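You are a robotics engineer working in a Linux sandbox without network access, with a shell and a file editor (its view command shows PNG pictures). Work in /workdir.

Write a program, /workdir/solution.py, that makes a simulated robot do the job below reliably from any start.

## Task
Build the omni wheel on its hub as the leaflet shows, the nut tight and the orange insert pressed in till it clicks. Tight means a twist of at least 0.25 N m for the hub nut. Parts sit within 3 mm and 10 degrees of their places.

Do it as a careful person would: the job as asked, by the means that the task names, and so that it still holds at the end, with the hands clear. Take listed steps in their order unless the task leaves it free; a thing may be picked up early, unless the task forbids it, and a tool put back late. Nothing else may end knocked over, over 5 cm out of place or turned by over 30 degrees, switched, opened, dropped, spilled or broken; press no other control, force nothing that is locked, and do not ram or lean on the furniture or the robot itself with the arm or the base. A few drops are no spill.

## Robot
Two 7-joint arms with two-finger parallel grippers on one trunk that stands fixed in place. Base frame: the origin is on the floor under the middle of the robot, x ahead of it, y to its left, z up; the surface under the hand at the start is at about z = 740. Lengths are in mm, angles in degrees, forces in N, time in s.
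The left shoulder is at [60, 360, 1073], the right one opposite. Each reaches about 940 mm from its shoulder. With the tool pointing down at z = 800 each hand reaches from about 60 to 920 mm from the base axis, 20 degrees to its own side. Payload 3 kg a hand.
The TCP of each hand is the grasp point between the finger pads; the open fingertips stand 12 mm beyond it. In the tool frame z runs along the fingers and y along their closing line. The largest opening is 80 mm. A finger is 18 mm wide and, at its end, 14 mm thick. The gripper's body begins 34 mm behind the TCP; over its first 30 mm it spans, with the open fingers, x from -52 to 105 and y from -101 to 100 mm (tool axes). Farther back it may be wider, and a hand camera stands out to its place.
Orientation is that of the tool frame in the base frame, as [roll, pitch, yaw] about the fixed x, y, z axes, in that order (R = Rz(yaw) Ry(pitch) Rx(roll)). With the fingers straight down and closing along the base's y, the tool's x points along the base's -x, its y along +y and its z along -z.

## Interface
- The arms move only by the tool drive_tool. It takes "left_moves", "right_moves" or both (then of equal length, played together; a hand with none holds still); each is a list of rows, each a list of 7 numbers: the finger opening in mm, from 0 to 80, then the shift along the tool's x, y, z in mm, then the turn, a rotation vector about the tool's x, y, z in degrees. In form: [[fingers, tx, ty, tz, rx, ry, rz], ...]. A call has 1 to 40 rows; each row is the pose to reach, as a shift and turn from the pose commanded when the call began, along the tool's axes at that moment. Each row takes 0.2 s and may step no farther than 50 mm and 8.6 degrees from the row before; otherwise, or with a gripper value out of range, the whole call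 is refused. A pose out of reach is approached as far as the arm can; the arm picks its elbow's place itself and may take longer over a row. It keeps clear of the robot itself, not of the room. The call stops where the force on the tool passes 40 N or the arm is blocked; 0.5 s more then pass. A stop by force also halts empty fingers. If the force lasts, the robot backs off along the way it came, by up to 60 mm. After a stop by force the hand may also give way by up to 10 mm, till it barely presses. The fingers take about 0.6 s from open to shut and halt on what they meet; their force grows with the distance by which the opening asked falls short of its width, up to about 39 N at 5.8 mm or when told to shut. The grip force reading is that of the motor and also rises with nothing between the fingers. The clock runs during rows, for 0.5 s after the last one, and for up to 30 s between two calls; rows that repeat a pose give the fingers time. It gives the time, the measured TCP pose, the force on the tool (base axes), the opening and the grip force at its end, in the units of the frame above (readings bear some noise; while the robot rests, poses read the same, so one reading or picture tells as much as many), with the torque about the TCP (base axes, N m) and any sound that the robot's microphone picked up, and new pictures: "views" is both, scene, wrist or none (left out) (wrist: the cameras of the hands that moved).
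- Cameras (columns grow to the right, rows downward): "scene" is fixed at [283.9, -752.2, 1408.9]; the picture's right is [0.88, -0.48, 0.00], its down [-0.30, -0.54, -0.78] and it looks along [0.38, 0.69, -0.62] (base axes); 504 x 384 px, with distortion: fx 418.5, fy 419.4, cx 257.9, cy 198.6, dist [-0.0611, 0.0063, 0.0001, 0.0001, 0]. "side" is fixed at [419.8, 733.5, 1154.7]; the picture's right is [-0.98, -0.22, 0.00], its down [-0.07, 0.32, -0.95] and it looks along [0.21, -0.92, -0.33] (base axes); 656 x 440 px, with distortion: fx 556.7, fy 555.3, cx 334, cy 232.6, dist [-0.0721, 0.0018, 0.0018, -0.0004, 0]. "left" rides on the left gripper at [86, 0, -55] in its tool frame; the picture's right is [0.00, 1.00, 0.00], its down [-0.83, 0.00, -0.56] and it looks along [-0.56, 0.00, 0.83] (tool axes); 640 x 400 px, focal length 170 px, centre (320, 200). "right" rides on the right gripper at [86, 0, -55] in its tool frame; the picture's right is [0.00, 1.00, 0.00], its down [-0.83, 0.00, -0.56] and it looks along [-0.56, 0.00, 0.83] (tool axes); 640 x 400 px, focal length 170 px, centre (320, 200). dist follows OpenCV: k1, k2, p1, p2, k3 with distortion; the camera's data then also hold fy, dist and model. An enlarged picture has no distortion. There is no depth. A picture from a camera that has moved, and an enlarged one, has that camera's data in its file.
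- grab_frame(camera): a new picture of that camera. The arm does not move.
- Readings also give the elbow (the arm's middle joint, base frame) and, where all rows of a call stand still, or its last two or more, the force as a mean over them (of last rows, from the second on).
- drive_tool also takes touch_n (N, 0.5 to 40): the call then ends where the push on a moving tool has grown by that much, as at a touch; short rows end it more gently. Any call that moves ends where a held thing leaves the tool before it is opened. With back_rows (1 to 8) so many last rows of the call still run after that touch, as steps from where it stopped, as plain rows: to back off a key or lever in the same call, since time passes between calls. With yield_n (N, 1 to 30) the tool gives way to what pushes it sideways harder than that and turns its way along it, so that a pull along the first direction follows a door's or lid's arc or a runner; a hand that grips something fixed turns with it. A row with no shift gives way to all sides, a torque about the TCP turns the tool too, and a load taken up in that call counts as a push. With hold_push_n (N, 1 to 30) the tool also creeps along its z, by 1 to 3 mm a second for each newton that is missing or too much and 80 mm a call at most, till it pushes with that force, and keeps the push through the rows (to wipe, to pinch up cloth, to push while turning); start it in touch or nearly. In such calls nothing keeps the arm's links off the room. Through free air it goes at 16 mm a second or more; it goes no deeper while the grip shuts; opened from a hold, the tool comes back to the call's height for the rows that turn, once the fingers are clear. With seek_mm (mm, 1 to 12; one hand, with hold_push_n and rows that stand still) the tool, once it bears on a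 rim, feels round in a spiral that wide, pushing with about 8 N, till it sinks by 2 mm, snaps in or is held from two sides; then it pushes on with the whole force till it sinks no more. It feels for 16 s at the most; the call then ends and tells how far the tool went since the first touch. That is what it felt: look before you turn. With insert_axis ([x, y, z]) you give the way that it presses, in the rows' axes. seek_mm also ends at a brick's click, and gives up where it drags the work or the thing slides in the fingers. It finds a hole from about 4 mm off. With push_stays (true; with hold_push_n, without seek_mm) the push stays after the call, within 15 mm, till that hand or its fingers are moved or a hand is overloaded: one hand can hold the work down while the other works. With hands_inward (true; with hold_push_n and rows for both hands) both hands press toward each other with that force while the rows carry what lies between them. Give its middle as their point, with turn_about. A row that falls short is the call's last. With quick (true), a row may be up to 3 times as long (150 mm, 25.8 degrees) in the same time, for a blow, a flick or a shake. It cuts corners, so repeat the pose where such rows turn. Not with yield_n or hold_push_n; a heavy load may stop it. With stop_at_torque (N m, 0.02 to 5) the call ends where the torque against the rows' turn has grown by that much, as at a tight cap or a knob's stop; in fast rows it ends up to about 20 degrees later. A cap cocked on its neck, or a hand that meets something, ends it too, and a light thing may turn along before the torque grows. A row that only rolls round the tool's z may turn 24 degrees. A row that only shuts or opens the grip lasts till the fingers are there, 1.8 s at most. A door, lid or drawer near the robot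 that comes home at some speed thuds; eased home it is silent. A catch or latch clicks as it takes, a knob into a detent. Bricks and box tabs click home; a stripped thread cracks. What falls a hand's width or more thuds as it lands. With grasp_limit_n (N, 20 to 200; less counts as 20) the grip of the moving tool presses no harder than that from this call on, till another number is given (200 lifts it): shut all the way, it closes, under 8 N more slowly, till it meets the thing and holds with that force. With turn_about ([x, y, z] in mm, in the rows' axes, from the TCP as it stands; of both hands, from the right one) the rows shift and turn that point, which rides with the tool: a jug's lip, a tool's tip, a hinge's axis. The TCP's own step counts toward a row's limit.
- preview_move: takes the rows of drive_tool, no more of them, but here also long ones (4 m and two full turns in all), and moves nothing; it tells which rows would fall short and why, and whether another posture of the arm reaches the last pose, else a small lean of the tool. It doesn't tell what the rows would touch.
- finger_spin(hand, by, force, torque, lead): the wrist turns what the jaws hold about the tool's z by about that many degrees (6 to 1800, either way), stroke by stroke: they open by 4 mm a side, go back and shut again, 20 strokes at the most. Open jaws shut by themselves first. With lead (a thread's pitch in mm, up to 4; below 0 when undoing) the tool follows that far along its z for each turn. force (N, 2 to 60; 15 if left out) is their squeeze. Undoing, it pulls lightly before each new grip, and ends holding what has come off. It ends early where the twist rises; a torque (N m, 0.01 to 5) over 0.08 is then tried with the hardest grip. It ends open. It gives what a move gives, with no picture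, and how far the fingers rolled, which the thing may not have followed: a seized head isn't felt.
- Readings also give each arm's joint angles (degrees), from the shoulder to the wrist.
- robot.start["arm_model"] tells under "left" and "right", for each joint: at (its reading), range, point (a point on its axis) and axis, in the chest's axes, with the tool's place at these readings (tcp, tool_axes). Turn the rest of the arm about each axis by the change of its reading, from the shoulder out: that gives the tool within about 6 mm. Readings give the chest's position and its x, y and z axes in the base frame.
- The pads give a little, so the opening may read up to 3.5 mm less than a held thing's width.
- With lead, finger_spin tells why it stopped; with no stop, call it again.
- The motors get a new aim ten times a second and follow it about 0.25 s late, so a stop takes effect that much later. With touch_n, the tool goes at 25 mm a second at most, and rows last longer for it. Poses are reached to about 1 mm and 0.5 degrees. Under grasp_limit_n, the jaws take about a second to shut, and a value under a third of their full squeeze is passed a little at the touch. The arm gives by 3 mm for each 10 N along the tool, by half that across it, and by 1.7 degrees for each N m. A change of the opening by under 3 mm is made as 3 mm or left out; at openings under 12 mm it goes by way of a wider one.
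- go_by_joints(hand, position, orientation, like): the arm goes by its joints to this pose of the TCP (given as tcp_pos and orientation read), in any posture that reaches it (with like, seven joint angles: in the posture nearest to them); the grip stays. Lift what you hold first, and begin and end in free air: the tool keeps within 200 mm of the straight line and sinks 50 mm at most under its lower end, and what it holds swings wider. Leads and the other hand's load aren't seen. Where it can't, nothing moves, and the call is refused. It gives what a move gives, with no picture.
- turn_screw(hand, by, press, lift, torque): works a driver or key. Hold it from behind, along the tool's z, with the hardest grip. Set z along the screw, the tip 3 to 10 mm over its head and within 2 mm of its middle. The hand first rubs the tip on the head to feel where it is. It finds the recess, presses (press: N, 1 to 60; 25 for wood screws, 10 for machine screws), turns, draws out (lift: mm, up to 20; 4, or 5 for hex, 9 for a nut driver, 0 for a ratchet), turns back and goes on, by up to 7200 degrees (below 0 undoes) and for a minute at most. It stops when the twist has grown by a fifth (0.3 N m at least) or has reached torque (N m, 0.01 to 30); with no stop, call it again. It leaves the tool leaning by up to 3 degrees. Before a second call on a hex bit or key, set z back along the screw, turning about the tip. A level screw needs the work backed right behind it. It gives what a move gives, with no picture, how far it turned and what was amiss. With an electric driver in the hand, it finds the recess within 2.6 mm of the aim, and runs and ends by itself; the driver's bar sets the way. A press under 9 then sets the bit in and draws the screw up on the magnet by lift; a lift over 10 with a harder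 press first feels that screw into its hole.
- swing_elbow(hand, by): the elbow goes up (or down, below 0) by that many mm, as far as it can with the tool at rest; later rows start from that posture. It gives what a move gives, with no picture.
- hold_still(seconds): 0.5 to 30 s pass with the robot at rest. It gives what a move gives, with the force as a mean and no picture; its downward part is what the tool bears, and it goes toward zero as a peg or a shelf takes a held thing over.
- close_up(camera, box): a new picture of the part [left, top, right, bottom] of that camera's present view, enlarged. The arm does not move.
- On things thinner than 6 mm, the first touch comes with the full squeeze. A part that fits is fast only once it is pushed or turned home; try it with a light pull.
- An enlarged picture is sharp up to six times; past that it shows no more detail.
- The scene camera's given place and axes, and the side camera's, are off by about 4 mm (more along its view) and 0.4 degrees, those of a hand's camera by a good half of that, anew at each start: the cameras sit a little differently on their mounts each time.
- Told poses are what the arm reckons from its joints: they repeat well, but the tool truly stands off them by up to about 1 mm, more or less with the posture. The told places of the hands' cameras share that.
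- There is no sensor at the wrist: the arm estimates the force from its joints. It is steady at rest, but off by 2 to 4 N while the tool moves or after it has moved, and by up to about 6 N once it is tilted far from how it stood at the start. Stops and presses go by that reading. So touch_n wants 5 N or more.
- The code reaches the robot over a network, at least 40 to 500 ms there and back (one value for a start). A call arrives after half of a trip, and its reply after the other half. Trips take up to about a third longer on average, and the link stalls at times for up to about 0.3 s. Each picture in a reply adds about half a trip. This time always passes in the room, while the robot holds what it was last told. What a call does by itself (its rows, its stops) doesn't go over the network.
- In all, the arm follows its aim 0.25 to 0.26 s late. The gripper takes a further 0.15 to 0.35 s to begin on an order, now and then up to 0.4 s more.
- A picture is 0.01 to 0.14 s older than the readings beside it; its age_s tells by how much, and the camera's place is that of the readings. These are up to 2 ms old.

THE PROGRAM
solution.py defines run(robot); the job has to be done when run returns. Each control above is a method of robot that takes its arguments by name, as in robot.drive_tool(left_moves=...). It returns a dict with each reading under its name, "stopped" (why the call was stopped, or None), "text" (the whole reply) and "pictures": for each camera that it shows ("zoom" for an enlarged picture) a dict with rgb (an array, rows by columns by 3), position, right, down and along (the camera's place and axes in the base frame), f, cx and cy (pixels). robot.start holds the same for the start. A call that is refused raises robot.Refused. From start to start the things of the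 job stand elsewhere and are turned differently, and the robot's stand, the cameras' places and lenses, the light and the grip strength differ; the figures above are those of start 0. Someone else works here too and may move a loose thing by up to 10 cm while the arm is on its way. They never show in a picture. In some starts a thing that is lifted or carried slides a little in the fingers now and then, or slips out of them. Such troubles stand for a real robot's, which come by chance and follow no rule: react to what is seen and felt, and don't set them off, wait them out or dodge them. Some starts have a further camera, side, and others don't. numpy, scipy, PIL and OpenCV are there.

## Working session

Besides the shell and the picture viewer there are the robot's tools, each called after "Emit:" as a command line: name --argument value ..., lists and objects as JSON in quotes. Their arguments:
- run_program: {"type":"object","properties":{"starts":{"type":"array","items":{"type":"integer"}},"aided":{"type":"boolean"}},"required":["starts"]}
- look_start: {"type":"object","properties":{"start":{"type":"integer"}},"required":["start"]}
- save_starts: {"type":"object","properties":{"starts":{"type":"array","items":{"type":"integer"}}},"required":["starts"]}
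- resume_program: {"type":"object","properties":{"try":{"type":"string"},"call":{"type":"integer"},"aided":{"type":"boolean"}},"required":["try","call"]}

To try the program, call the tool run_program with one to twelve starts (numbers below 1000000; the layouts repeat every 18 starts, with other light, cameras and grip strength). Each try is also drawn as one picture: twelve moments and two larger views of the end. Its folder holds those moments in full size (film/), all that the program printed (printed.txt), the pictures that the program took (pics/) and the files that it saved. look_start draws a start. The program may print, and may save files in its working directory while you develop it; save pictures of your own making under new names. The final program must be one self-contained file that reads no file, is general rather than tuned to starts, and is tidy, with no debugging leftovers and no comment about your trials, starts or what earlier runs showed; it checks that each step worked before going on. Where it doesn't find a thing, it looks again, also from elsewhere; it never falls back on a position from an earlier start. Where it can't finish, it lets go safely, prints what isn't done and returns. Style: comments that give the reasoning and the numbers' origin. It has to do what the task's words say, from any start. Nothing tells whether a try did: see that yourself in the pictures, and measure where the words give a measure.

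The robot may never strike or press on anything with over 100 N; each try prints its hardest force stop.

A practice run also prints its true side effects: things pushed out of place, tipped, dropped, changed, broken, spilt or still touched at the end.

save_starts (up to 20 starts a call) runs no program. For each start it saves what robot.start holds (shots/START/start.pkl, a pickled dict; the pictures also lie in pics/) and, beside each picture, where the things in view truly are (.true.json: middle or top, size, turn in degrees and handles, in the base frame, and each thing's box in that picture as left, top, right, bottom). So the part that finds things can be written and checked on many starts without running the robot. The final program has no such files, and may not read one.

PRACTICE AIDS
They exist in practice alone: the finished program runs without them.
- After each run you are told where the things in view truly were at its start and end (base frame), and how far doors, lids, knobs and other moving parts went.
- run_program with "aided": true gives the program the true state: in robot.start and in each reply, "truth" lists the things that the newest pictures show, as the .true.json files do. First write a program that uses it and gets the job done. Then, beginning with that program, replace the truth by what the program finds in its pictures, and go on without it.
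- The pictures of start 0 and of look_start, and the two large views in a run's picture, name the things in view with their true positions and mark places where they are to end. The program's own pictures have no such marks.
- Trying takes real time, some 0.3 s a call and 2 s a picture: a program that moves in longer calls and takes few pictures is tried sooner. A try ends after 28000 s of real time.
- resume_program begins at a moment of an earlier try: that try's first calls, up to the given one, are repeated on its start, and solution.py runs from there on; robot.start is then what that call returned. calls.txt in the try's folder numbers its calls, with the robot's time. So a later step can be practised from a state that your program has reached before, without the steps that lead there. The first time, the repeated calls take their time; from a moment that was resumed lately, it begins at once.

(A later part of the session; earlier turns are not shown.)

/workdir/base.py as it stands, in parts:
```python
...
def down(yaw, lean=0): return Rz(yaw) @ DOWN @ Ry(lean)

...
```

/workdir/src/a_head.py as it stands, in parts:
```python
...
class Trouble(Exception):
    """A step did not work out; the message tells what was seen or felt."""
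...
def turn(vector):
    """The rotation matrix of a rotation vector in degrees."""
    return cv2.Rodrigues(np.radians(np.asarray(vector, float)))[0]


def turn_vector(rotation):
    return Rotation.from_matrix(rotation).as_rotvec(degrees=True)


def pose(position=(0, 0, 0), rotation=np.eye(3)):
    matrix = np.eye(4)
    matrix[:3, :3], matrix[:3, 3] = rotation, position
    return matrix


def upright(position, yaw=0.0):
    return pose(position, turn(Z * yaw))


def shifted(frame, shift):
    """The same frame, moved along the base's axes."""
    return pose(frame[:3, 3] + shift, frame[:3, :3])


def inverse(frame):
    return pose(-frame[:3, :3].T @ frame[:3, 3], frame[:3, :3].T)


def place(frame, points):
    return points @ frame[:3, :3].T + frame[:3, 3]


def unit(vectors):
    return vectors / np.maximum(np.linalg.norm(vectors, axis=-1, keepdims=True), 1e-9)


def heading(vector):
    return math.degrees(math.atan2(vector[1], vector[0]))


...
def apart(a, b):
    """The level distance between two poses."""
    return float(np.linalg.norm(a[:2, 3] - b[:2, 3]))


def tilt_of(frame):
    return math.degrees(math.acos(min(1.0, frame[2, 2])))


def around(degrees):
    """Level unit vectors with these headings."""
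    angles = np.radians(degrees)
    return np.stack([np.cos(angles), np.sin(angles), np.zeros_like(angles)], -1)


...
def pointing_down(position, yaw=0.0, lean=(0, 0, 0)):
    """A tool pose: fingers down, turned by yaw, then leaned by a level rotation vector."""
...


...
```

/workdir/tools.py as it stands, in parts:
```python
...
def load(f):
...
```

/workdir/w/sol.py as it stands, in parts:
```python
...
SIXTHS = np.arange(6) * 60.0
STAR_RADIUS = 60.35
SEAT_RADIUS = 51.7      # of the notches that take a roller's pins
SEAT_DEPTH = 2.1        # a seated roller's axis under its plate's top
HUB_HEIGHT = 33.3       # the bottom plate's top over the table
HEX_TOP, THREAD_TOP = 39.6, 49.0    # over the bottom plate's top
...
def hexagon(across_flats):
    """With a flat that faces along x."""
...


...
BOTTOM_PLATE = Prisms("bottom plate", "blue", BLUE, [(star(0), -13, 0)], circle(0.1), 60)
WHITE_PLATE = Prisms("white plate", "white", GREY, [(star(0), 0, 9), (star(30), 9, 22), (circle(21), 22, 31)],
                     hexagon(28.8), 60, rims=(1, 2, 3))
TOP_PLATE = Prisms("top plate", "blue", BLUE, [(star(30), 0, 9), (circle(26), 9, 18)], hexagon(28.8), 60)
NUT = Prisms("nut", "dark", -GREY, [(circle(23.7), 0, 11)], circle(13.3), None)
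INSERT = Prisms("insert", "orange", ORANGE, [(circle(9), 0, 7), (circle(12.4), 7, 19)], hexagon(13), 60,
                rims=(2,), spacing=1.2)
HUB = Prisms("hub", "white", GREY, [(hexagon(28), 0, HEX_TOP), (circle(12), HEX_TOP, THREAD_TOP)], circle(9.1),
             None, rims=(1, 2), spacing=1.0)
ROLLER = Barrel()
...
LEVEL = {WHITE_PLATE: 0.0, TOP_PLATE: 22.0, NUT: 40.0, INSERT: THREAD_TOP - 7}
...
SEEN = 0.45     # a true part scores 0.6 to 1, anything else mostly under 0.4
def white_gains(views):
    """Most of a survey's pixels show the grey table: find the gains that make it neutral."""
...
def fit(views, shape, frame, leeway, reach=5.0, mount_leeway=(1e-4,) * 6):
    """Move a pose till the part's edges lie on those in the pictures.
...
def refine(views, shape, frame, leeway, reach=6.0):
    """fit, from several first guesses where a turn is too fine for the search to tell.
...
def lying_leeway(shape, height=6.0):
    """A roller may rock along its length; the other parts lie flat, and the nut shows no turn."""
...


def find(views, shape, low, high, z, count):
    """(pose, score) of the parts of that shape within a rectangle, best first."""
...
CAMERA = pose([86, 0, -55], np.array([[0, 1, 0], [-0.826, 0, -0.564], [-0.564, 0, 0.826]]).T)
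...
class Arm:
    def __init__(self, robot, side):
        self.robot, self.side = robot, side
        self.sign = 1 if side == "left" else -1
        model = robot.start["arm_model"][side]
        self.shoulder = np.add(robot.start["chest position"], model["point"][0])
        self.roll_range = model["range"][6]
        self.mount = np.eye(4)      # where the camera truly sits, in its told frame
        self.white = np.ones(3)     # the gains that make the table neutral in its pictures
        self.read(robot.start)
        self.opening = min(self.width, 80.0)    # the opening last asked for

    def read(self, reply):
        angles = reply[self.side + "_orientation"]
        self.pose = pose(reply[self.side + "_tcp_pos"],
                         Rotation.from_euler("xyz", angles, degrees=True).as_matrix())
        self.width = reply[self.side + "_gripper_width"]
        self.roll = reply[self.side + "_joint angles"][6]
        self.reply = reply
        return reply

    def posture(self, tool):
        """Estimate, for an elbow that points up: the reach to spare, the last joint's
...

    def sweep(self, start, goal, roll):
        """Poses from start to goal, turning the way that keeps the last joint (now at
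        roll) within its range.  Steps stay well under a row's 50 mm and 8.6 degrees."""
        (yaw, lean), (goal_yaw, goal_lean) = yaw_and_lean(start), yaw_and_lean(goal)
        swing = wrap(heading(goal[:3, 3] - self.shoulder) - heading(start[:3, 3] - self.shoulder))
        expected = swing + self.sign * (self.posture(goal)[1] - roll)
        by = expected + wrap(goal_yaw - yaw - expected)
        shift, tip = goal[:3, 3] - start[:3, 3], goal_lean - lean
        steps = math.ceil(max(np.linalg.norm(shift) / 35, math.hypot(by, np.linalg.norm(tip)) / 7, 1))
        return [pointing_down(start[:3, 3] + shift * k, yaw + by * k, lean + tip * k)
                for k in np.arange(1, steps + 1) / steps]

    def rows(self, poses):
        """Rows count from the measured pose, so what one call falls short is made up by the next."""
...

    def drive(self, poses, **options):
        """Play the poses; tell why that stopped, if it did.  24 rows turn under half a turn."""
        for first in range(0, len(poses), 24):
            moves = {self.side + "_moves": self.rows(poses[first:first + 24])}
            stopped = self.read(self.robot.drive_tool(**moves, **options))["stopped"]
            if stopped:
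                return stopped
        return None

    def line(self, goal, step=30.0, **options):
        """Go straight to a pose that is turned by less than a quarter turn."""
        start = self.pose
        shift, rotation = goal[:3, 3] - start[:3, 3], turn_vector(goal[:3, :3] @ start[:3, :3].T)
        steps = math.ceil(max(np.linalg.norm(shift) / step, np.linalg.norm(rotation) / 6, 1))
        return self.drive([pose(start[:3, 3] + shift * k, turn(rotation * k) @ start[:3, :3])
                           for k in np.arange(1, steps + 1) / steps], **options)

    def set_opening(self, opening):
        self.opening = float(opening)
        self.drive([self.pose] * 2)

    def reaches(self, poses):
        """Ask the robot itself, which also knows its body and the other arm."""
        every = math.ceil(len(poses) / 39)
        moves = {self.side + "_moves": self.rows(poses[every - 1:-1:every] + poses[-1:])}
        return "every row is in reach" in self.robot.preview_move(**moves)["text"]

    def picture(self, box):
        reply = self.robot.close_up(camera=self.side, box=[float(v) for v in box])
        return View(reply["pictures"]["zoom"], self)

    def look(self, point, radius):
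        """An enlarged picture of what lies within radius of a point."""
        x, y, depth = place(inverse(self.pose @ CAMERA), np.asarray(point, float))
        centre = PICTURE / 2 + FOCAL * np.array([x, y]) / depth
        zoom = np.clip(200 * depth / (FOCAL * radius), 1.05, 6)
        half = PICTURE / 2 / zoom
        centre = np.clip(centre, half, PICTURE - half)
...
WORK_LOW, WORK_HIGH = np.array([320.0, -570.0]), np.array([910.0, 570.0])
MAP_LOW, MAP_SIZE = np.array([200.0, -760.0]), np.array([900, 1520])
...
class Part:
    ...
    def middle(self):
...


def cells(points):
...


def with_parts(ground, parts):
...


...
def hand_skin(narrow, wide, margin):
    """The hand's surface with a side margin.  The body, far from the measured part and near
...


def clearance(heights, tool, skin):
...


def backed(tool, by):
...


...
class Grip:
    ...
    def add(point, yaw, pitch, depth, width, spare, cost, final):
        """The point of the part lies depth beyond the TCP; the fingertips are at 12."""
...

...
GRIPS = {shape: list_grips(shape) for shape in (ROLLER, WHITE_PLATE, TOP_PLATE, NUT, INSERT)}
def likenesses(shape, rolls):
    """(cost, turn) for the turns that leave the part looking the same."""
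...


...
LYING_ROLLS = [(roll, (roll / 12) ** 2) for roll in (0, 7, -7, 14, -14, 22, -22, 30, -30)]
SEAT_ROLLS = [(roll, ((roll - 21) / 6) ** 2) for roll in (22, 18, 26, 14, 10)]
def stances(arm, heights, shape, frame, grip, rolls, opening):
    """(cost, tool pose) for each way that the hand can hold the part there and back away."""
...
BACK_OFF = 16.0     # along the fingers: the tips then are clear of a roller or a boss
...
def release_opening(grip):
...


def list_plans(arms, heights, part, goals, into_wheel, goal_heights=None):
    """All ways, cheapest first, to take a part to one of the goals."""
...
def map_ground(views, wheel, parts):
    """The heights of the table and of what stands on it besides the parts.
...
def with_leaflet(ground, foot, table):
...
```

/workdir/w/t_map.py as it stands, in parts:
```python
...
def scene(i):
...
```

View /workdir/w/m.png

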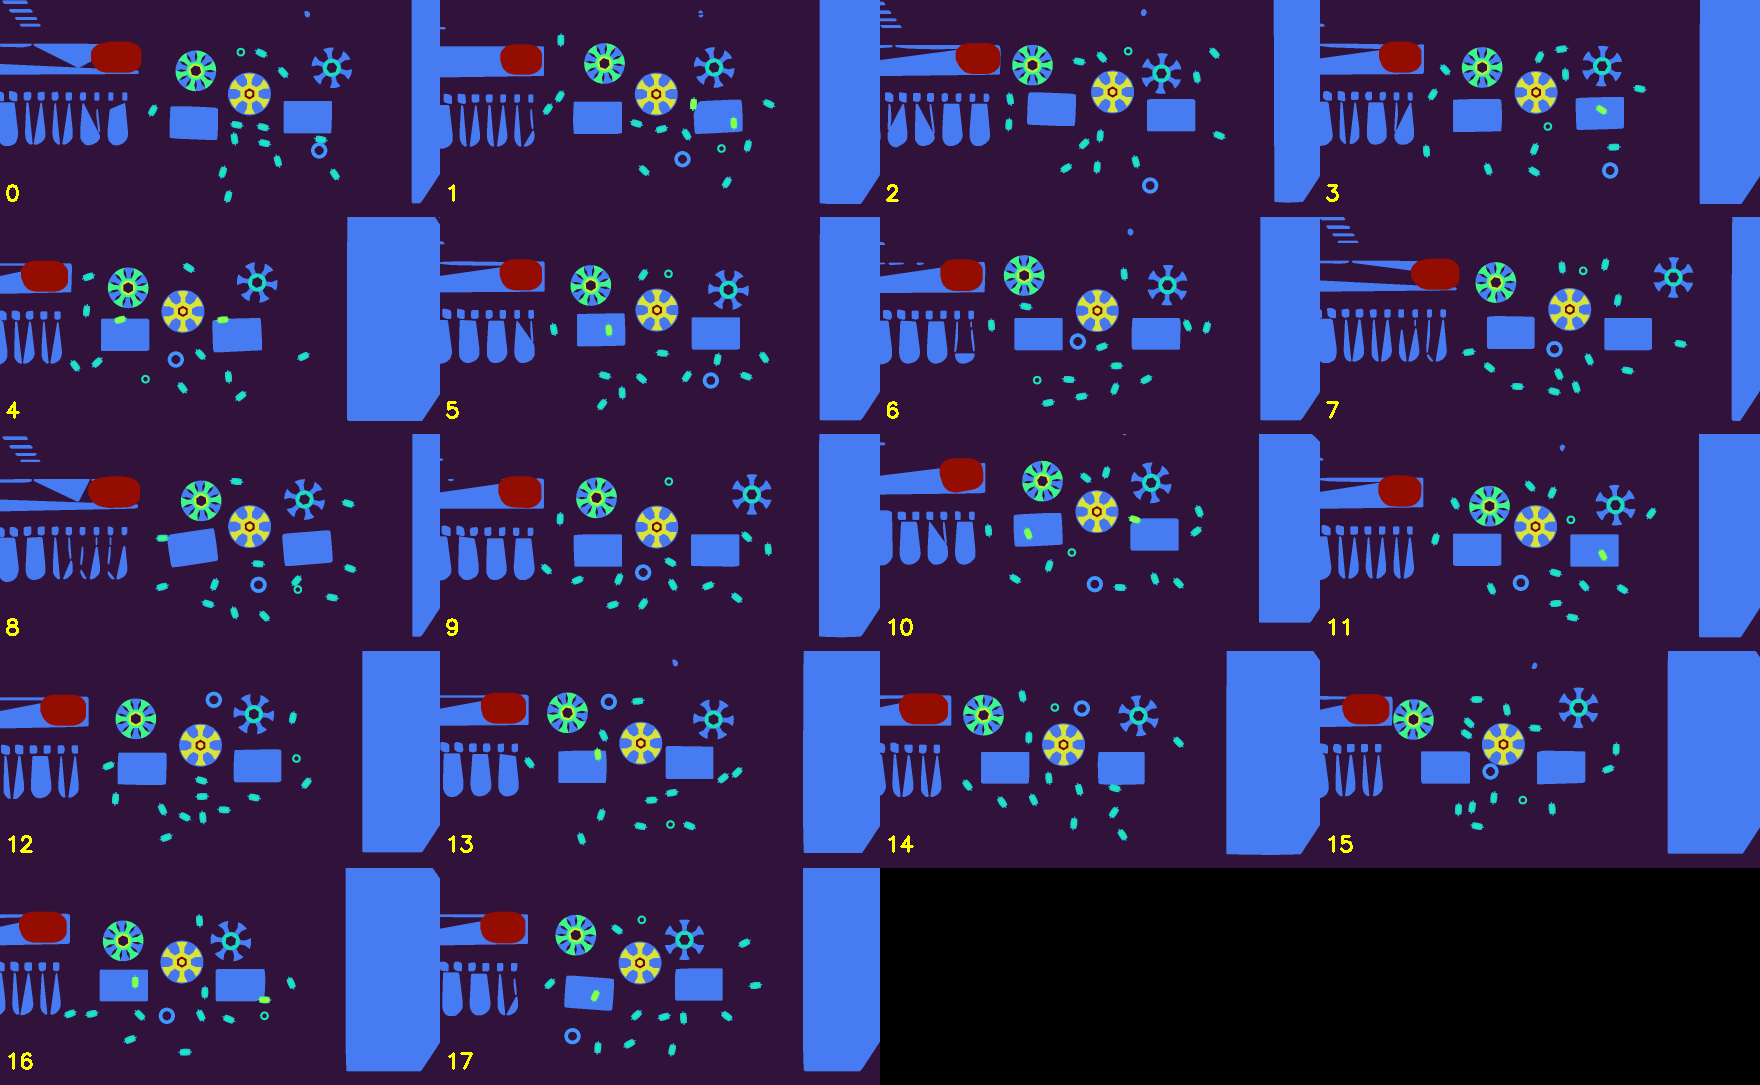

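```bash
cd /workdir/src && cat > f_job.py <<'E'


# --------------------------------------------------------- looking and moving

class Bench:
    """What is known of the table, and the moves that keep clear of it."""

    def __init__(self, robot):
        self.robot = robot
        self.arms = [Arm(robot, "left"), Arm(robot, "right")]
        self.parked = set()
        self.ground = np.full(MAP_SIZE, 830.0, np.float32)      # hub high, till it has been seen
        self.wheel = self.table = self.leaflet_foot = None
        self.loose, self.built = [], []
        self.surveys = 0

    def heights(self, without=None):
        return with_parts(self.ground, [part for part in self.built + self.loose if part is not without])

    @property
    def plate(self):
        """The uppermost plate on the hub."""
        return [part for part in self.built if part.shape in (BOTTOM_PLATE, WHITE_PLATE, TOP_PLATE)][-1]

    def has(self, shape):
        return any(part.shape is shape for part in self.built)

    def fly(self, arm, goal):
        """Go up, across and down, no higher than needed: what slips then falls less far."""
        narrow, wide = sorted([round(arm.width), round(arm.opening)])
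        skin = hand_skin(narrow, wide, 5.0)
        if arm.load:
            skin = np.vstack([skin, place(arm.grip.held, arm.load.shape.cloud[::25])])
        heights = self.heights()
        floor = 18 + max(tool[2, 3] - clearance(heights, tool, skin)
                         for tool in [arm.pose] + arm.sweep(arm.pose, goal))
        first, last = (shifted(tool, Z * max(0.0, floor - tool[2, 3])) for tool in (arm.pose, goal))
        # A pose is repeated at each corner, or the lagging arm would cut it.
        way = straight(arm.pose, first) + [first] + arm.sweep(first, last) + [last] + straight(last, goal)
        stopped = arm.drive(way)
        if not stopped and arm.off(goal) > 3:
            stopped = arm.line(goal)
        if stopped or arm.off(goal) > 6:
            raise Trouble(f"the {arm.side} hand did not arrive: {stopped or 'it fell short'}")

    def park(self, arm):
        if arm not in self.parked:
            self.fly(arm, pointing_down([400, arm.sign * 480, 1050]))
            self.parked.add(arm)

    def make_way(self, arm):
        self.park(self.arms[arm is self.arms[0]])

    def travel(self, arm, goal):
        self.make_way(arm)
        self.parked.discard(arm)
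        self.fly(arm, goal)

    def table_views(self):
        """Twelve pictures from 285 mm up, at about a pixel to the mm, cropped above the fingers.
        Every other survey stands a little elsewhere, to see behind things."""
        aside = 45 * (self.surveys % 2)
        self.surveys += 1
        views = []
        for arm in sorted(self.arms, key=lambda arm: arm in self.parked):
            for x, y in ((450, 110), (620, 110), (790, 110), (790, 340), (620, 340), (450, 340)):
                self.travel(arm, pointing_down([x - aside / 2, arm.sign * (y + aside), 970]))
                views.append(arm.picture([120, 0, 520, 250]))
        return views

    def wheel_views(self, arm, stands):
        """Pictures of the wheel from 190 mm, for each (yaw, sideways lean, backward lean)."""
        centre = self.wheel[:3, 3] + Z * (self.plate.shape.top if self.built else 0)
        outward = unit((centre - arm.shoulder) * [1, 1, 0])
        views = []
        for yaw, sideways, backward in stands:
            lean = outward * sideways + np.cross(outward, Z) * backward
            tool = pointing_down(centre, heading(outward) + yaw, lean) @ pose([20, 0, -105])
            while arm.posture(tool)[0] < 20:
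                tool = shifted(tool, -10 * outward)
            self.travel(arm, tool)
            views.append(arm.look(centre, 85))
        return views

    def find_hub(self, views):
        """Of the two blue stars, the higher one is the bottom plate on its hub."""
        stars = find(views, BOTTOM_PLATE, WORK_LOW, WORK_HIGH, 765, 4)
        frame = max((frame for frame, _ in stars), key=lambda frame: frame[2, 3], default=None)
        if frame is None or frame[2, 3] < 760:      # the top plate lies at about 750, this one at 773
            raise Trouble("the hub was not found")
        return frame

    def calibrate(self, views):
        """Turned and leaned views of the one plate tell how each camera truly sits on its hand."""
        frames = []
        for arm in self.arms[::-1]:
            arm.opening = 80.0
            near = self.wheel_views(arm, ((80, 0, 15), (0, 24, 5), (0, -24, 5), (-80, 0, 15)))
            near += sorted((view for view in views if view.arm is arm),
                           key=lambda view: apart(view.camera, self.wheel))[:2]
            frame = self.wheel
            for reach in (9.0, 2.0):
                frame, share = fit(near, BOTTOM_PLATE, frame, (6, 6, 6, 1e-3, 1e-3, 3), reach, (3, 3, 3, .4, .4, .4))
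            if share < SEEN:
                raise Trouble(f"the {arm.side} camera did not make out the bottom plate")
            frames.append(frame)
        self.wheel = pose((frames[0][:3, 3] + frames[1][:3, 3]) / 2, frames[0][:3, :3])
        self.table = self.wheel[2, 3] - HUB_HEIGHT
        self.built = [Part(HUB, self.wheel), Part(BOTTOM_PLATE, self.wheel)]

    def survey(self):
        """Look over the whole table, and find every part that is not yet in the wheel."""
        views = self.table_views()
        if not self.built:
            for arm in self.arms:
                arm.white = white_gains([view for view in views if view.arm is arm])
            self.wheel = self.find_hub(views)
            self.calibrate(views)
        found = []
        for shape in GRIPS:
            if shape is ROLLER or not self.has(shape):
                resting = self.table - shape.bottom
                frames = find(views, shape, WORK_LOW, WORK_HIGH, resting + 2, 20 if shape is ROLLER else 3)
                found += [Part(shape, frame) for frame, _ in frames
                          if -4 < frame[2, 3] - resting < 24 and apart(frame, self.wheel) > 35
                          and not any(np.linalg.norm(frame[:3, 3] - part.frame[:3, 3]) < 12 for part in self.built)]
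        ground = map_ground(views, self.wheel, found)
        # Red patches on a box are no rollers.  The lists are in the order of their scores.
        found = [part for part in found if ground[cells(part.middle)] < self.table + 30]
        self.loose = []
        for shape in GRIPS:
            self.loose += [part for part in found if part.shape is shape][:self.wanting(shape)]
        if self.leaflet_foot is None:
            self.leaflet_foot = 15 + max([part.middle[0] + part.shape.radius for part in self.loose]
                                         + [self.wheel[0, 3] + 2 * STAR_RADIUS])
        self.ground = with_leaflet(ground, self.leaflet_foot, self.table)

    def wanting(self, shape):
        return (12 if shape is ROLLER else 1) - sum(part.shape is shape for part in self.built)

    def free_spots(self, part):
        """Poses on bare table that both arms reach, well away from the wheel and all else."""
        bare = (self.heights(part)[::4, ::4] < self.table + 2).astype(np.uint8)
        room = 4 * cv2.distanceTransform(bare, cv2.DIST_L2, 5)
        spots = np.stack(np.meshgrid(*map(np.arange, bare.shape), indexing="ij"), -1) * 4 + MAP_LOW
        score = np.minimum(room, part.shape.radius + 45) - 0.04 * np.linalg.norm(spots - part.middle[:2], axis=-1)
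        for arm in self.arms:
            score[np.linalg.norm(spots - arm.shoulder[:2], axis=-1) > 760] = -np.inf
        score[(np.linalg.norm(spots - self.wheel[:2, 3], axis=-1) < 165) | (spots[..., 0] < 440)] = -np.inf
        frames = []
        for _ in range(3):
            best = spots[np.unravel_index(score.argmax(), score.shape)]
            score[np.linalg.norm(spots - best, axis=-1) < 70] = -np.inf
            yaws = (0, 45, 90, 135) if part.shape is ROLLER else (0,)
            frames += [upright([*best, self.table - part.shape.bottom], yaw) for yaw in yaws]
        return frames


# ------------------------------------------------------------------ handling

class Handler(Bench):
    """Taking parts up and putting them down."""

    def __init__(self, robot):
        super().__init__(robot)
        self.unseen = []    # poses where the close look has failed
        self.moved = []     # poses where parts have been put down

    def choose(self, plans):
        """The cheapest plan that the robot's own preview accepts; a change of arms costs a little."""
        plans = sorted(plans, key=lambda plan: plan.cost + 0.5 * (plan.arm in self.parked))
        refused = []
        for plan in plans:
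            arm = plan.arm
            if any(other.arm is arm and angle_between(other.pick, plan.pick) < 6
                   and angle_between(other.put, plan.put) < 6 for other in refused):
                continue
            self.make_way(arm)
            there = arm.sweep(arm.pose, plan.pick)
            if arm.reaches(there + arm.sweep(plan.pick, plan.put, arm.posture(plan.pick)[1])):
                return plan
            refused.append(plan)
            if len(refused) > 12:
                break
        return None

    def in_sight(self, tool, part):
        """Whether the camera sees the part over what stands between."""
        eye = place(tool, CAMERA[:3, 3])
        line = part.middle + (eye - part.middle) * np.linspace(0.1, 1, 60)[:, None]
        return clearance(self.heights(part), np.eye(4), np.vstack([line, line - 9 * Z])) > 0

    def pick(self, plan):
        arm, part, grip = plan.arm, plan.part, plan.grip
        relative = inverse(part.frame) @ plan.pick
        stands = [shifted(backed(plan.pick, BACK_OFF), Z * rise) for rise in (35, 70, 110)]
        arm.opening = grip.opening
        self.travel(arm, next((tool for tool in stands if self.in_sight(tool, part)), stands[-1]))

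        # The part may have been moved since the survey, so it is measured again from near.
        view = arm.look(part.middle, part.shape.radius + 14)
        frame, score = refine([view], part.shape, part.frame, lying_leeway(part.shape, 0.5))
        if score > SEEN:
            part.frame = frame
        elif not any(apart(part.frame, other) < 3 for other in self.unseen):
            self.unseen.append(part.frame)      # if a new survey finds it here again, that is trusted
            raise Trouble(f"the {part.shape.name} is no longer where it was")
        tool = part.frame @ relative
        near = backed(tool, BACK_OFF)
        stopped = arm.line(shifted(near, Z * 20)) or arm.align(near, 0.8, touch_n=10, step=5)
        stopped = stopped or arm.line(tool, step=2.5, touch_n=7)
        if stopped and arm.off(tool) > 2.5:
            raise Trouble(f"the hand met something on its way down to the {part.shape.name}")
        arm.set_opening(0)
        # The pads give, so the opening reads up to 3.5 mm under the part's width.
        if not -4.5 < arm.width - grip.width < 2:
            arm.set_opening(grip.opening)
            raise Trouble(f"the fingers closed to {arm.width} mm on the {part.shape.name}")
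        held = inverse(arm.pose) @ tool @ grip.held
        held[1, 3] = grip.held[1, 3]    # closing has centred it
        self.loose.remove(part)
        arm.load, arm.grip = part, dataclasses.replace(grip, held=held)

    def measure_held(self, arm):
        """Where the part truly sits between the fingers; it may have slid."""
        shape, guess = arm.load.shape, arm.pose @ arm.grip.held
        centre = place(guess, Z * (shape.bottom + shape.top) / 2)
        view = arm.look(centre + arm.pose[:3, 0] * shape.radius / 4, 0.65 * shape.radius + 12)
        yaw = 5 if shape.period else 1e-3
        leeway = (2, 1, 1, 1e-3, 3, 3) if shape is ROLLER else (2, 2, 0.5, 1, 1, yaw)
        frame, score = refine([view], shape, guess, leeway, 4.0)
        if score < 0.65:
            wider = np.multiply(leeway, 4)
            slides = [pose([x, 0, z], turn(Y * pitch)) for x, z, pitch in itertools.product((-5, 0, 5), (0, 5), (-12, 0, 12))]
            frame, score = max([(frame, score)] + [refine([view], shape, arm.pose @ slide @ arm.grip.held, wider)
                                                   for slide in slides], key=lambda result: result[1])
        if score < SEEN:
            raise Trouble(f"the {shape.name} could not be made out in the hand")
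        arm.grip.held = inverse(arm.pose) @ frame

    def let_go(self, arm):
        """Open a little, and back out along the fingers, then upward."""
        part = arm.load
        part.frame = arm.pose @ arm.grip.held
        arm.load = None
        arm.set_opening(release_opening(arm.grip))
        clear = backed(arm.pose, BACK_OFF)
        arm.drive(straight(arm.pose, clear, 4) + straight(clear, shifted(clear, Z * 20)))
        return part

    def set_down(self, arm):
        """Put what the hand holds on a free spot of the table."""
        part, heights = arm.load, self.heights()
        options = [option for spot in self.free_spots(part) for option in
                   stances(arm, heights, part.shape, spot, arm.grip, LYING_ROLLS, release_opening(arm.grip))]
        if not options:
            raise Trouble(f"there is no place to put the {part.shape.name} down")
        tool = min(options, key=lambda option: option[0] + abs(arm.posture(option[1])[1] - arm.roll) / 250)[1]
        self.travel(arm, shifted(tool, Z * 18))
        arm.lower(19.5, 6)
        self.loose.append(self.let_go(arm))
        part.frame = upright([*part.frame[:2, 3], self.table - part.shape.bottom], heading(part.frame[:3, 0]))
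        self.moved.append(part.frame)

    def move_aside(self, part):
        """Take a part to where it can be gripped in any way.  Tell whether that was possible."""
        if any(apart(part.frame, other) < 10 for other in self.moved):
            return False
        plan = self.choose(list_plans(self.arms, self.heights(part), part, self.free_spots(part)[::3], False))
        if plan:
            self.pick(plan)
            self.set_down(plan.arm)
        return plan is not None

    def plan_for(self, shape, goals):
        """A plan that takes a loose part of this shape to one of the goals.  Parts near the wheel
        go first, to make room.  With no direct way, the part or its neighbours are moved first."""
        while True:
            parts = sorted((part for part in self.loose if part.shape is shape),
                           key=lambda part: apart(part.frame, self.wheel))
            if not parts:
                raise Trouble(f"no loose {shape.name} is in sight")
            plans = []
            for rank, part in enumerate(parts):
                for plan in list_plans(self.arms, self.heights(part), part, goals, True):
                    plan.cost += 0.7 * rank
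                    plans.append(plan)
                if plans and min(plan.cost for plan in plans) < 3 + 0.7 * rank:
                    break
            plan = self.choose(plans)
            if plan:
                return plan
            nearness = {other: min(apart(other.frame, frame) for frame in [part.frame for part in parts] + goals)
                        for other in self.loose}
            in_the_way = sorted((other for other in self.loose if nearness[other] < 150), key=nearness.get)
            if not any(self.move_aside(part) for part in in_the_way):
                raise Trouble(f"no grip takes a {shape.name} to the wheel")

    def clear_around(self, shapes):
        """Move parts away that the finished wheel would make hard to grip."""
        finished = [Part(shape, self.wheel @ pose(Z * level)) for shape, level in LEVEL.items()]
        finished += [Part(ROLLER, seat) for seat in seats(finished[0])]
        for part in list(self.loose):
            if part.shape in shapes and apart(part.frame, self.wheel) < 190:
                now = self.heights(part)
                cost_now, cost_later = (
                    min((grip.cost + cost for arm in self.arms for grip in GRIPS[part.shape] for cost, _ in
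                         stances(arm, heights, part.shape, part.frame, grip, LYING_ROLLS, grip.opening)),
                        default=math.inf) for heights in (now, with_parts(now, finished)))
                if cost_later > cost_now + 2:
                    self.move_aside(part)


# ------------------------------------------------------------------ assembly

def seats(plate):
    """The poses of the six rollers in the bottom plate or in the white one."""
    top, first = (0, 0) if plate.shape is BOTTOM_PLATE else (22, 30)
    return [plate.frame @ upright(Z * (top - SEAT_DEPTH), first + yaw) @ upright(X * SEAT_RADIUS, 90)
            for yaw in SIXTHS]


def is_seated(frame, seat):
    """A pin that rests on the plate beside its notch lifts the middle by 1.9 mm and tilts it by 6 degrees."""
    return np.linalg.norm(frame[:3, 3] - seat[:3, 3]) < 2.0 and abs(frame[:3, 0] @ seat[:3, 0]) > math.cos(math.radians(4))


class Builder(Handler):
    def empty_seats(self):
        return [seat for seat in seats(self.plate)
                if not any(np.linalg.norm(part.frame[:3, 3] - seat[:3, 3]) < 8 for part in self.built)]

    def measure_plate(self, arm):
        """The uppermost plate as this arm sees it from where it stands."""
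        plate = self.plate
        view = arm.look(place(plate.frame, Z * min(plate.shape.top, 22)), 66)
        frame, score = refine([view], plate.shape, plate.frame, (2, 2, 1, 0.1, 0.1, 3), 3.0)
        if score < SEEN:
            raise Trouble(f"the {plate.shape.name} on the hub could not be made out")
        # The wheel doesn't shift, but a plate may turn on its hexagon.
        plate.frame = upright(plate.frame[:3, 3], heading(frame[:3, 0]))
        return Part(plate.shape, frame)

    def tool_for(self, arm, goal, planned):
        """The tool pose nearest the planned one that puts the part, as it is now held, at the goal."""
        shape = arm.load.shape
        tool = min((goal @ turned @ inverse(arm.grip.held) for _, turned in likenesses(shape, SEAT_ROLLS)),
                   key=lambda tool: angle_between(tool, planned))
        if clearance(self.heights(), tool, hand_skin(arm.grip.width - 2, release_opening(arm.grip), 0.0)) < -1:
            raise Trouble(f"the {shape.name} has slid too far in the fingers")
        return tool

    def seat_roller(self):
        plan = self.plan_for(ROLLER, self.empty_seats())
        arm = plan.arm
        self.pick(plan)
        self.travel(arm, shifted(plan.put, Z * 22))
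        # The barrel has 0.65 mm of play at each end, about what sight and arm achieve; where it
        # lands on the plate, it is tried a little to either side.
        entry = SEAT_DEPTH + ROLLER.END + 1.5
        for attempt, (along, across) in enumerate(((0, 0), (0, 0), (0.6, 0), (-0.6, 0), (0, 0.8), (0, -0.8),
                                                   (1.2, 0), (-1.2, 0))):
            if attempt < 2:
                self.measure_held(arm)
                seat = min(seats(self.measure_plate(arm)), key=lambda seat: apart(seat, plan.goal))
            tool = self.tool_for(arm, seat @ pose([along, across, 0]), plan.put)
            arm.align(shifted(tool, Z * entry), 0.22)
            arm.lower(arm.pose[2, 3] - tool[2, 3] + 0.5, 5)
            if arm.pose[2, 3] - tool[2, 3] < 2.2:
                break
            arm.line(shifted(tool, Z * (22 if attempt == 0 else entry + 1)), step=5)
        else:
            raise Trouble("a roller did not go into its seat")
        part = self.let_go(arm)
        frame, score = refine([arm.look(seat[:3, 3], 32)], ROLLER, seat, (2, 2, 1, 1e-3, 8, 8), 4.0)
        if score < SEEN or not is_seated(frame, seat):
            self.loose.append(part)
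            raise Trouble("a roller does not lie right in its seat")
        self.built.append(Part(ROLLER, plan.goal))

    def inspect_rollers(self, arm):
        """See which seats are filled, and take any other roller on the wheel for a loose one."""
        views = self.wheel_views(arm, ((70, 0, 10), (-70, 0, 10)))
        plate = self.plate
        plate.frame = upright(plate.frame[:3, 3], heading(
            fit(views, plate.shape, plate.frame, (1, 1, 1, 1e-3, 1e-3, 3), 4.0)[0][:3, 0]))
        places = seats(plate)
        level = places[0][2, 3]
        self.built = [part for part in self.built if part.shape is not ROLLER or part.frame[2, 3] < level - 8]
        for seat in places:
            frame, score = refine(views, ROLLER, seat, (2, 2, 2, 1e-3, 8, 8), 4.0)
            if score > SEEN and is_seated(frame, seat):
                self.built.append(Part(ROLLER, seat))
        centre = self.wheel[:2, 3]
        return [Part(ROLLER, frame) for frame, _ in find(views, ROLLER, centre - 66, centre + 66, level + 5, 9)
                if frame[2, 3] > level - 10
                and not any(np.linalg.norm(frame[:3, 3] - part.frame[:3, 3]) < 10 for part in self.built)]

    def fetch(self, shape):
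        """Measure the wheel from the posture that will place the part, fetch the part, and hold it
        over the hub.  Gives the arm, the part's goal and the tool pose for it."""
        plan = self.plan_for(shape, [pose(self.wheel[:3, 3] + Z * LEVEL[shape], self.plate.frame[:3, :3])])
        arm = plan.arm
        arm.opening = 80.0
        self.travel(arm, shifted(plan.put, Z * (THREAD_TOP - LEVEL[shape] + 25)))
        seen = self.measure_plate(arm)
        goal = upright(place(seen.frame, Z * (LEVEL[shape] - LEVEL.get(seen.shape, 0))), heading(seen.frame[:3, 0]))
        if shape in (NUT, INSERT):      # these go by the hub's own top, not by a plate that has play on it
            view = arm.look(place(self.wheel, Z * THREAD_TOP), 22)
            hub, score = refine([view], HUB, goal @ pose(-Z * LEVEL[shape]), (1, 1, 0.2, 1e-3, 1e-3, 1e-3), 1.5)
            if score > SEEN:
                goal[:2, 3] = hub[:2, 3]
        self.pick(plan)
        rise = Z * (THREAD_TOP - LEVEL[shape] + 8)
        self.travel(arm, shifted(plan.put, rise))
        self.measure_held(arm)
        return arm, goal, self.tool_for(arm, goal, plan.put)

    def confirm(self, arm, shape, goal, within):
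        """Enter the part as built if it is seen in its place."""
        view = arm.look(place(goal, Z * shape.top / 2), shape.radius + 8)
        frame, score = refine([view], shape, goal, (0.7, 0.7, 3, 2, 2, 4 if shape.period else 1e-3), 4.0)
        if score < SEEN or abs(frame[2, 3] - goal[2, 3]) > within or tilt_of(frame) > 3:
            raise Trouble(f"the {shape.name} does not sit in its place")
        self.built.append(Part(shape, upright(self.wheel[:3, 3] + Z * LEVEL[shape], heading(frame[:3, 0]))))

    def work_down(self, arm, tool, start, enough, nudges):
        """Lower the part from start mm over its place till it is within enough of it.  Where it
        catches, lift it a little and try again, shifted and turned by each nudge in turn."""
        centre = tool @ arm.grip.held
        for x, y, yaw in nudges:
            target = centre @ upright([x, y, 0], yaw) @ inverse(centre) @ tool
            arm.align(shifted(target, Z * start), 0.25)
            arm.lower(arm.pose[2, 3] - tool[2, 3] + 1, 6)
            if arm.pose[2, 3] - tool[2, 3] < enough:
                return
            start = arm.pose[2, 3] - tool[2, 3] + 2
        raise Trouble(f"the {arm.load.shape.name} caught on the hub")

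    def mount_plate(self, shape):
        arm, goal, tool = self.fetch(shape)
        # It has 0.4 mm of play on the hexagon, and its gaps must pass all six rollers' ends.
        nudges = [(0, 0, 0), (0, 0, 0)] + [(0, 0, yaw) for yaw in (0.6, -0.6, 1.2, -1.2)] + [
            (*(0.6 * around(angle)[:2]), 0) for angle in SIXTHS]
        self.work_down(arm, tool, HEX_TOP - LEVEL[shape] + 11, 2.0, nudges)
        self.let_go(arm)
        arm.line(shifted(arm.pose, Z * 25))
        self.confirm(arm, shape, goal, 2.0)

    def mount_nut(self):
        arm, goal, tool = self.fetch(NUT)
        # The nut slips some 5 mm over the thread's top before the thread takes it.
        self.work_down(arm, tool, THREAD_TOP - LEVEL[NUT] + 2, 6.0,
                       [(0, 0, 0)] + [(*around(angle)[:2], 0) for angle in SIXTHS])
        arm.load = None
        for _ in range(4):
            reply = arm.read(self.robot.finger_spin(hand=arm.side, by=720, force=20, torque=NUT_TORQUE, lead=1.5))
            if "torque asked for" in (reply["stopped"] or ""):
                break
        else:
            raise Trouble("the nut does not get tight")
        arm.opening = arm.width
        arm.line(shifted(arm.pose, Z * 45))
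        self.confirm(arm, NUT, goal, 1.5)

    def mount_insert(self):
        arm, goal, tool = self.fetch(INSERT)
        arm.align(shifted(tool, Z * 9), 0.2)
        for force in (22, 28):
            arm.lower(arm.pose[2, 3] - tool[2, 3] + 12, force)
            if arm.heard:
                break
        else:
            raise Trouble("the insert did not click")
        self.let_go(arm)
        self.confirm(arm, INSERT, goal, 2.0)

    def next_step(self):
        """Do the next thing on the leaflet; tell whether there was any."""
        if not self.has(TOP_PLATE) and self.empty_seats():
            self.seat_roller()
        elif not self.has(WHITE_PLATE):
            self.clear_around((ROLLER, TOP_PLATE, NUT, INSERT))
            self.mount_plate(WHITE_PLATE)
        elif not self.has(TOP_PLATE):
            self.mount_plate(TOP_PLATE)
        elif not self.has(NUT):
            self.mount_nut()
        elif not self.has(INSERT):
            self.mount_insert()
        else:
            return False
        return True

    def free_hands(self):
        """Put down what is still held, and rise clear."""
        for arm in self.arms:
            if arm.load and arm.width < arm.grip.width - 6:
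                arm.load = None
            if arm.load:
                self.set_down(arm)
            elif arm.pose[2, 3] < 900:
                arm.line(backed(arm.pose, BACK_OFF), step=5)

    def take_stock(self):
        self.free_hands()
        strays = []
        if self.built and not self.has(TOP_PLATE):
            strays = self.inspect_rollers(min(self.arms, key=lambda arm: arm in self.parked))
        self.survey()
        self.loose = strays + [part for part in self.loose
                               if all(np.linalg.norm(part.middle - stray.middle) > 12 for stray in strays)]


NUT_TORQUE = 0.4


def run(robot):
    builder = Builder(robot)
    for _ in range(10):
        try:
            builder.take_stock()
            while builder.next_step():
                pass
            break
        except Trouble as trouble:
            print("Looking again, since", trouble)
    builder.free_hands()
    for arm in builder.arms:
        builder.park(arm)
    missing = [f"{builder.wanting(shape)} x {shape.name}" for shape in GRIPS if builder.wanting(shape)]
    print("Not in the wheel: " + ", ".join(missing) if missing else "The wheel is built.")
E
python - <<'E'
s=open('d_arm.py').read()
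s=s.replace('''        self.read(robot.start)
''','''        self.load = self.grip = None
        self.heard = None           # the last sound during a move
        self.read(robot.start)
''')
s=s.replace('''        self.reply = reply
''','''        self.heard = reply.get("heard") or self.heard
''')
s=s.replace('''    def sweep(self, start, goal, roll):
        """Poses from start to goal, turning the way that keeps the last joint (now at
        roll) within its range.  Steps stay well under a row's 50 mm and 8.6 degrees."""
''','''    def sweep(self, start, goal, roll=None):
        """Poses from start to goal, turning the way that keeps the last joint (at roll, or
        as it now is) within its range.  Steps stay well under a row's 50 mm and 8.6 degrees."""
        roll = self.roll if roll is None else roll
''')
a=s.index("    def drive(self"); b=s.index("    def set_opening")
s=s[:a]+'''    def drive(self, poses, **options):
        """Play the poses; tell why that stopped, if it did.  24 rows turn under half a turn."""
        stopped = None
        while poses and not stopped:
            if self.off(poses[0]) > 42 or angle_between(self.pose, poses[0]) > 8:      # it fell short
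                poses = straight(self.pose, poses[0]) + poses[1:]
            moves, poses = {self.side + "_moves": self.rows(poses[:24])}, poses[24:]
            stopped = self.read(self.robot.drive_tool(**moves, **options))["stopped"]
            if self.load and self.width < self.grip.width - 6:
                name, self.load = self.load.shape.name, None
                raise Trouble(f"the {name} slipped from the fingers")
        return stopped

    def line(self, goal, step=30.0, **options):
        return self.drive(straight(self.pose, goal, step), **options)

    def off(self, goal):
        return float(np.linalg.norm(self.pose[:3, 3] - goal[:3, 3]))

    def align(self, goal, within, **options):
        """A move ends some 0.3 mm and 0.3 degrees off, by chance: repeat it till it is near enough."""
        for tries in range(8):
            stopped = self.line(goal, **options)
            slack = 1 + tries / 8
            if stopped or apart(self.pose, goal) < within * slack and angle_between(self.pose, goal) < 0.5 * slack:
                return stopped
        if self.off(goal) > 2:
            raise Trouble(f"the {self.side} hand fell short")
        return None

    def lower(self, by, force):
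        """Straight down till it meets that force.  At 7 mm a second the stop, which comes
        0.25 s late, adds about 5 N."""
        self.heard = None
        return self.line(shifted(self.pose, -Z * by), step=1.4, touch_n=force)

'''+s[b:]
open('d_arm.py','w').write(s)
s=open('a_head.py').read()
s=s.replace('''def tilt_of(frame):''','''def angle_between(a, b):
    cosine = (np.sum(a[:3, :3] * b[:3, :3]) - 1) / 2
    return math.degrees(math.acos(min(1.0, max(-1.0, cosine))))


def straight(start, goal, step=30.0):
    """Poses on the straight way to a goal that is turned by less than a quarter turn."""
    shift, rotation = goal[:3, 3] - start[:3, 3], turn_vector(goal[:3, :3] @ start[:3, :3].T)
    steps = math.ceil(max(np.linalg.norm(shift) / step, np.linalg.norm(rotation) / 6, 1))
    return [pose(start[:3, 3] + shift * k, turn(rotation * k) @ start[:3, :3])
            for k in np.arange(1, steps + 1) / steps]


def tilt_of(frame):''')
open('a_head.py','w').write(s)
E
cd ../w && cat > t_plan.py <<'E'
from t_map import *
import sol
S={s.name:s for s in GRIPS}
class R0:
    def __init__(s,i): s.start=pickle.load(open(f'/workdir/shots/{i}/start.pkl','rb'))
def desc(p):
    ax=p.grip.held[:3,0]; return f"{p.arm.side[0]}{p.cost:.1f}"
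class Sim(Builder):
    def choose(s,plans): return min(plans,key=lambda p:p.cost,default=None)
    def pick(s,plan): s.loose.remove(plan.part); plan.arm.load=plan.part; s.last=plan
    def set_down(s,arm):
        p=arm.load; print(f"[aside {p.shape.name} {p.frame[:2,3].round()} {desc(s.last)} {'' if s.last.grip.final else 'nf'}]",end=' '); p.frame=s.last.goal; s.loose.append(p); s.moved.append(p.frame); arm.load=None
    def do(s,shape,goals):
        plan=s.plan_for(shape,goals); s.pick(plan); plan.arm.load=None; s.built.append(Part(shape,plan.goal)); print((shape.name[0].upper() if shape is not ROLLER else '')+desc(plan),end=' ')
    def seat_roller(s): s.do(ROLLER,s.empty_seats())
    def mount_plate(s,shape): s.do(shape,[s.wheel@pose(Z*LEVEL[shape])])
    def mount_nut(s): s.mount_plate(NUT)
    def mount_insert(s): s.mount_plate(INSERT)
for i in map(int,sys.argv[1:]):
    t0=time.time(); wheel,parts,g=scene(i); b=Sim(R0(i)); b.wheel=wheel; b.table=740.; b.built=[Part(HUB,wheel),Part(BOTTOM_PLATE,wheel)]
    b.loose=[Part(S[n],f.copy()) for n,f in parts]
    b.ground=with_leaflet(g,15+max(p.middle[0]+p.shape.radius for p in b.loose),740.)
    print(i,end=': ')
    try:
        while b.next_step(): pass
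    except Trouble as e: print('TROUBLE',e,[ (p.shape.name,p.frame[:2,3]) for p in b.loose][:3],[s[:2,3]-wheel[:2,3] for s in b.empty_seats()])
    print('t',round(time.time()-t0))
E
python -c "import dev"; (OMP_NUM_THREADS=1 python t_plan.py 0 1 2 3 4 5 6 7 8 >o1 2>&1 & sleep 2; OMP_NUM_THREADS=1 python t_plan.py 9 10 11 12 13 14 15 16 17 > o2 2>&1; wait); cat o1 o2
```

```text
0: l2.1 r3.5 r3.6 l3.7 r4.4 l9.6 [aside roller [ 810. -124.] r7.3 nf] [aside roller [595. -51.] r3.0 nf] [aside insert [813. -63.] r1.9 ] Wl0.2 r2.4 l2.2 l2.7 r3.5 [aside roller [ 752. -190.] r4.1 nf] l2.3 [aside roller [ 551. -303.] r5.0 nf] r8.1 Tr0.0 Nr0.0 Ir0.1 t 60
1: l4.4 r3.5 r3.8 l3.5 r6.2 l5.6 [aside roller [599.  70.] r3.0 nf] [aside roller [582.  -5.] l3.0 nf] Wl0.0 r1.8 l2.0 r2.9 r2.9 [aside roller [ 657. -101.] r3.5 nf] l2.3 TROUBLE no grip takes a roller to the wheel [('top plate', array([ 767., -163.])), ('roller', array([849., 297.])), ('nut', array([492., -68.]))] [array([51.7 ,  0.05])]
t 48
2: l2.5 l2.1 r2.0 r1.8 r3.9 l7.5 [aside roller [798.  -6.] r6.4 ] Wl0.1 l1.1 r1.1 l1.0 l1.4 [aside roller [ 810. -344.] r2.4 ] l1.1 [aside roller [ 563. -358.] r0.0 ] [aside insert [816. -85.] r3.4 ] [aside nut [ 413. -151.] r0.0 ] [aside top plate [ 749. -185.] r0.1 ] TROUBLE no grip takes a roller to the wheel [('roller', array([ 508., -192.])), ('insert', array([536., -88.])), ('nut', array([ 440., -144.]))] [array([51.7, -0.1])]
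t 49
3: r2.9 l2.5 r2.6 l2.7 r5.7 l5.8 [aside roller [798.   1.] r4.7 ] Wl0.1 l1.8 l1.8 l2.3 r2.1 r11.5 [aside roller [822. -65.] r6.0 nf] [aside insert [590. -24.] r0.3 ] TROUBLE no grip takes a roller to the wheel [('top plate', array([ 771., -187.])), ('nut', array([ 458., -211.])), ('roller', array([528.,  28.]))] [array([51.7 , -0.35])]
t 43
4: r1.0 r1.8 l1.9 r1.8 l2.4 r10.5 [aside roller [817.  93.] l9.4 nf] Wl0.1 l1.1 l1.5 l1.9 l3.1 r3.2 l9.9 Tr0.3 Nl0.0 Il0.1 t 31
5: r2.2 l1.8 l1.8 l1.8 r4.8 l5.3 [aside roller [796.  50.] l3.5 ] [aside insert [799. -26.] r1.8 ] Wl0.0 l1.2 r1.4 l1.8 r1.3 l1.5 [aside roller [ 548. -313.] r0.1 ] [aside nut [ 479. -153.] r0.0 ] TROUBLE no grip takes a roller to the wheel [('top plate', array([ 751., -206.])), ('insert', array([536., -52.])), ('roller', array([460., -68.]))] [array([51.7 ,  0.05])]
t 40
6: r3.4 r1.8 l2.4 r1.9 r4.8 l4.5 [aside roller [580.  -6.] l3.0 nf] Wl0.1 l1.1 r1.1 r1.9 l1.8 r1.7 [aside roller [ 644. -263.] r3.4 nf] TROUBLE no grip takes a roller to the wheel [('top plate', array([ 765., -203.])), ('nut', array([596.,  66.])), ('insert', array([480., 188.]))] [array([51.7 ,  0.04])]
t 30
7: r1.8 r1.9 r3.3 l2.3 r3.6 l8.3 [aside roller [818. -67.] r3.9 ] [aside insert [ 808. -130.] r0.4 ] Wl0.2 l1.3 r1.3 r1.6 r1.6 l2.3 r7.4 Tr0.0 Nr0.0 Ir0.1 t 30
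8: l2.5 r3.2 r3.2 l3.5 r4.5 [aside roller [511. 173.] l0.1 ] [aside roller [ 479. -337.] r0.0 ] [aside roller [ 566. -391.] r0.1 ] [aside roller [ 580. -115.] l3.0 nf] [aside roller [ 761. -385.] r0.1 ] [aside insert [ 503. -234.] l0.0 ] [aside roller [ 529. -230.] l0.0 ] [aside nut [ 517. -116.] l0.0 ] [aside white plate [769.  56.] l0.2 ] l8.4 Wr0.0 r2.3 r2.1 l2.1 l2.8 r2.7 TROUBLE no grip takes a roller to the wheel [('top plate', array([ 773., -254.])), ('roller', array([827., -50.])), ('insert', array([ 468., -264.]))] [array([51.7 ,  0.06])]
t 101
9: l1.1 l1.3 l1.3 r1.7 l3.4 r3.9 Wl0.0 r2.9 l1.1 l1.7 r1.4 r1.4 [aside roller [564. 340.] l0.1 ] [aside insert [827. -27.] r4.1 ] [aside nut [554.  50.] l0.0 ] TROUBLE no grip takes a roller to the wheel [('top plate', array([ 788., -276.])), ('roller', array([504., 184.])), ('insert', array([536., -52.]))] [array([51.7 ,  0.04])]
t 34
10: r1.9 l2.5 l2.6 r2.9 r10.5 [aside roller [535. 254.] l0.0 ] [aside roller [680. 334.] l0.0 ] [aside roller [ 522. -236.] l0.0 ] [aside roller [ 737. -298.] r0.1 ] [aside roller [ 677. -289.] r0.0 ] [aside insert [614.  84.] l0.1 ] [aside white plate [828. 172.] l0.9 ] l10.2 Wl0.1 r2.5 l2.6 l3.0 l3.7 [aside top plate [ 823. -154.] r0.8 ] TROUBLE no grip takes a roller to the wheel [('roller', array([838.,  42.])), ('roller', array([854., -19.])), ('nut', array([519.,  15.]))] [array([ 25.99, -44.69]), array([51.7 ,  0.17])]
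t 138
11: r2.6 r2.5 l2.9 l3.1 l4.8 r7.1 [aside roller [813.  29.] l9.6 ] [aside roller [793. -37.] r2.9 ] Wl0.0 r1.1 l1.3 l1.5 l1.6 r1.4 [aside roller [ 731. -334.] r0.1 ] [aside insert [712. -93.] r0.3 ] TROUBLE no grip takes a roller to the wheel [('top plate', array([ 756., -227.])), ('nut', array([523.,  57.])), ('roller', array([ 508., -252.]))] [array([51.7 , -0.14])]
t 43
12: r2.1 l2.2 l2.4 l2.3 l3.6 r6.6 [aside nut [823.  18.] l3.6 nf] Wl0.1 l1.4 l1.7 r1.9 r1.5 l1.6 [aside roller [ 573. -260.] r0.0 ] [aside insert [ 647. -230.] r0.0 ] TROUBLE no grip takes a roller to the wheel [('top plate', array([ 780., -102.])), ('nut', array([528.,  12.])), ('roller', array([ 532., -232.]))] [array([51.7 ,  0.14])]
t 41
13: l1.5 l2.6 r2.3 r2.3 l3.2 r7.6 [aside roller [819.  66.] l8.0 nf] Wl0.0 l1.7 r1.4 r1.4 r1.4 l1.5 [aside roller [634. 391.] l0.1 ] [aside nut [817. 153.] l0.5 nf] TROUBLE no grip takes a roller to the wheel [('top plate', array([ 764., -161.])), ('insert', array([449., -32.])), ('roller', array([504., 256.]))] [array([51.7 ,  0.12])]
t 32
14: r1.7 l2.0 l2.0 l3.4 l2.9 r8.9 [aside roller [710. 213.] l3.0 nf] [aside nut [797.  54.] l1.6 nf] [aside insert [800. 135.] l0.3 ] Wl0.1 l1.3 l2.1 l2.8 r1.8 r2.8 TROUBLE no grip takes a roller to the wheel [('top plate', array([ 775., -116.])), ('roller', array([558., -45.])), ('nut', array([528.,  56.]))] [array([51.7 , -0.05])]
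t 31
15: l2.2 l1.7 l3.5 l5.1 l5.6 r11.0 [aside roller [720. 220.] l6.7 nf] [aside nut [608. 148.] l0.0 ] Wl0.1 l1.5 l2.0 r3.3 l6.3 r3.1 [aside roller [824. 189.] l4.6 nf] l4.8 Tr0.2 Nl0.0 Il0.1 t 41
16: l1.5 l1.9 r1.8 l2.1 l2.5 r10.4 Wl0.0 r1.8 l1.8 l2.3 r2.8 l3.0 l11.4 Tr0.2 Nl0.0 Il0.0 t 29
17: l1.5 l1.0 l1.3 r1.4 l2.6 r5.2 [aside insert [814.  54.] l4.0 ] Wl0.0 l1.1 l1.4 r1.4 r1.4 r2.3 [aside roller [ 617. -287.] r0.0 ] [aside top plate [754. -74.] r0.0 ] TROUBLE no grip takes a roller to the wheel [('nut', array([465., 262.])), ('insert', array([532.,  -4.])), ('roller', array([ 468., -280.]))] [array([51.7 , -0.01])]
t 25
```

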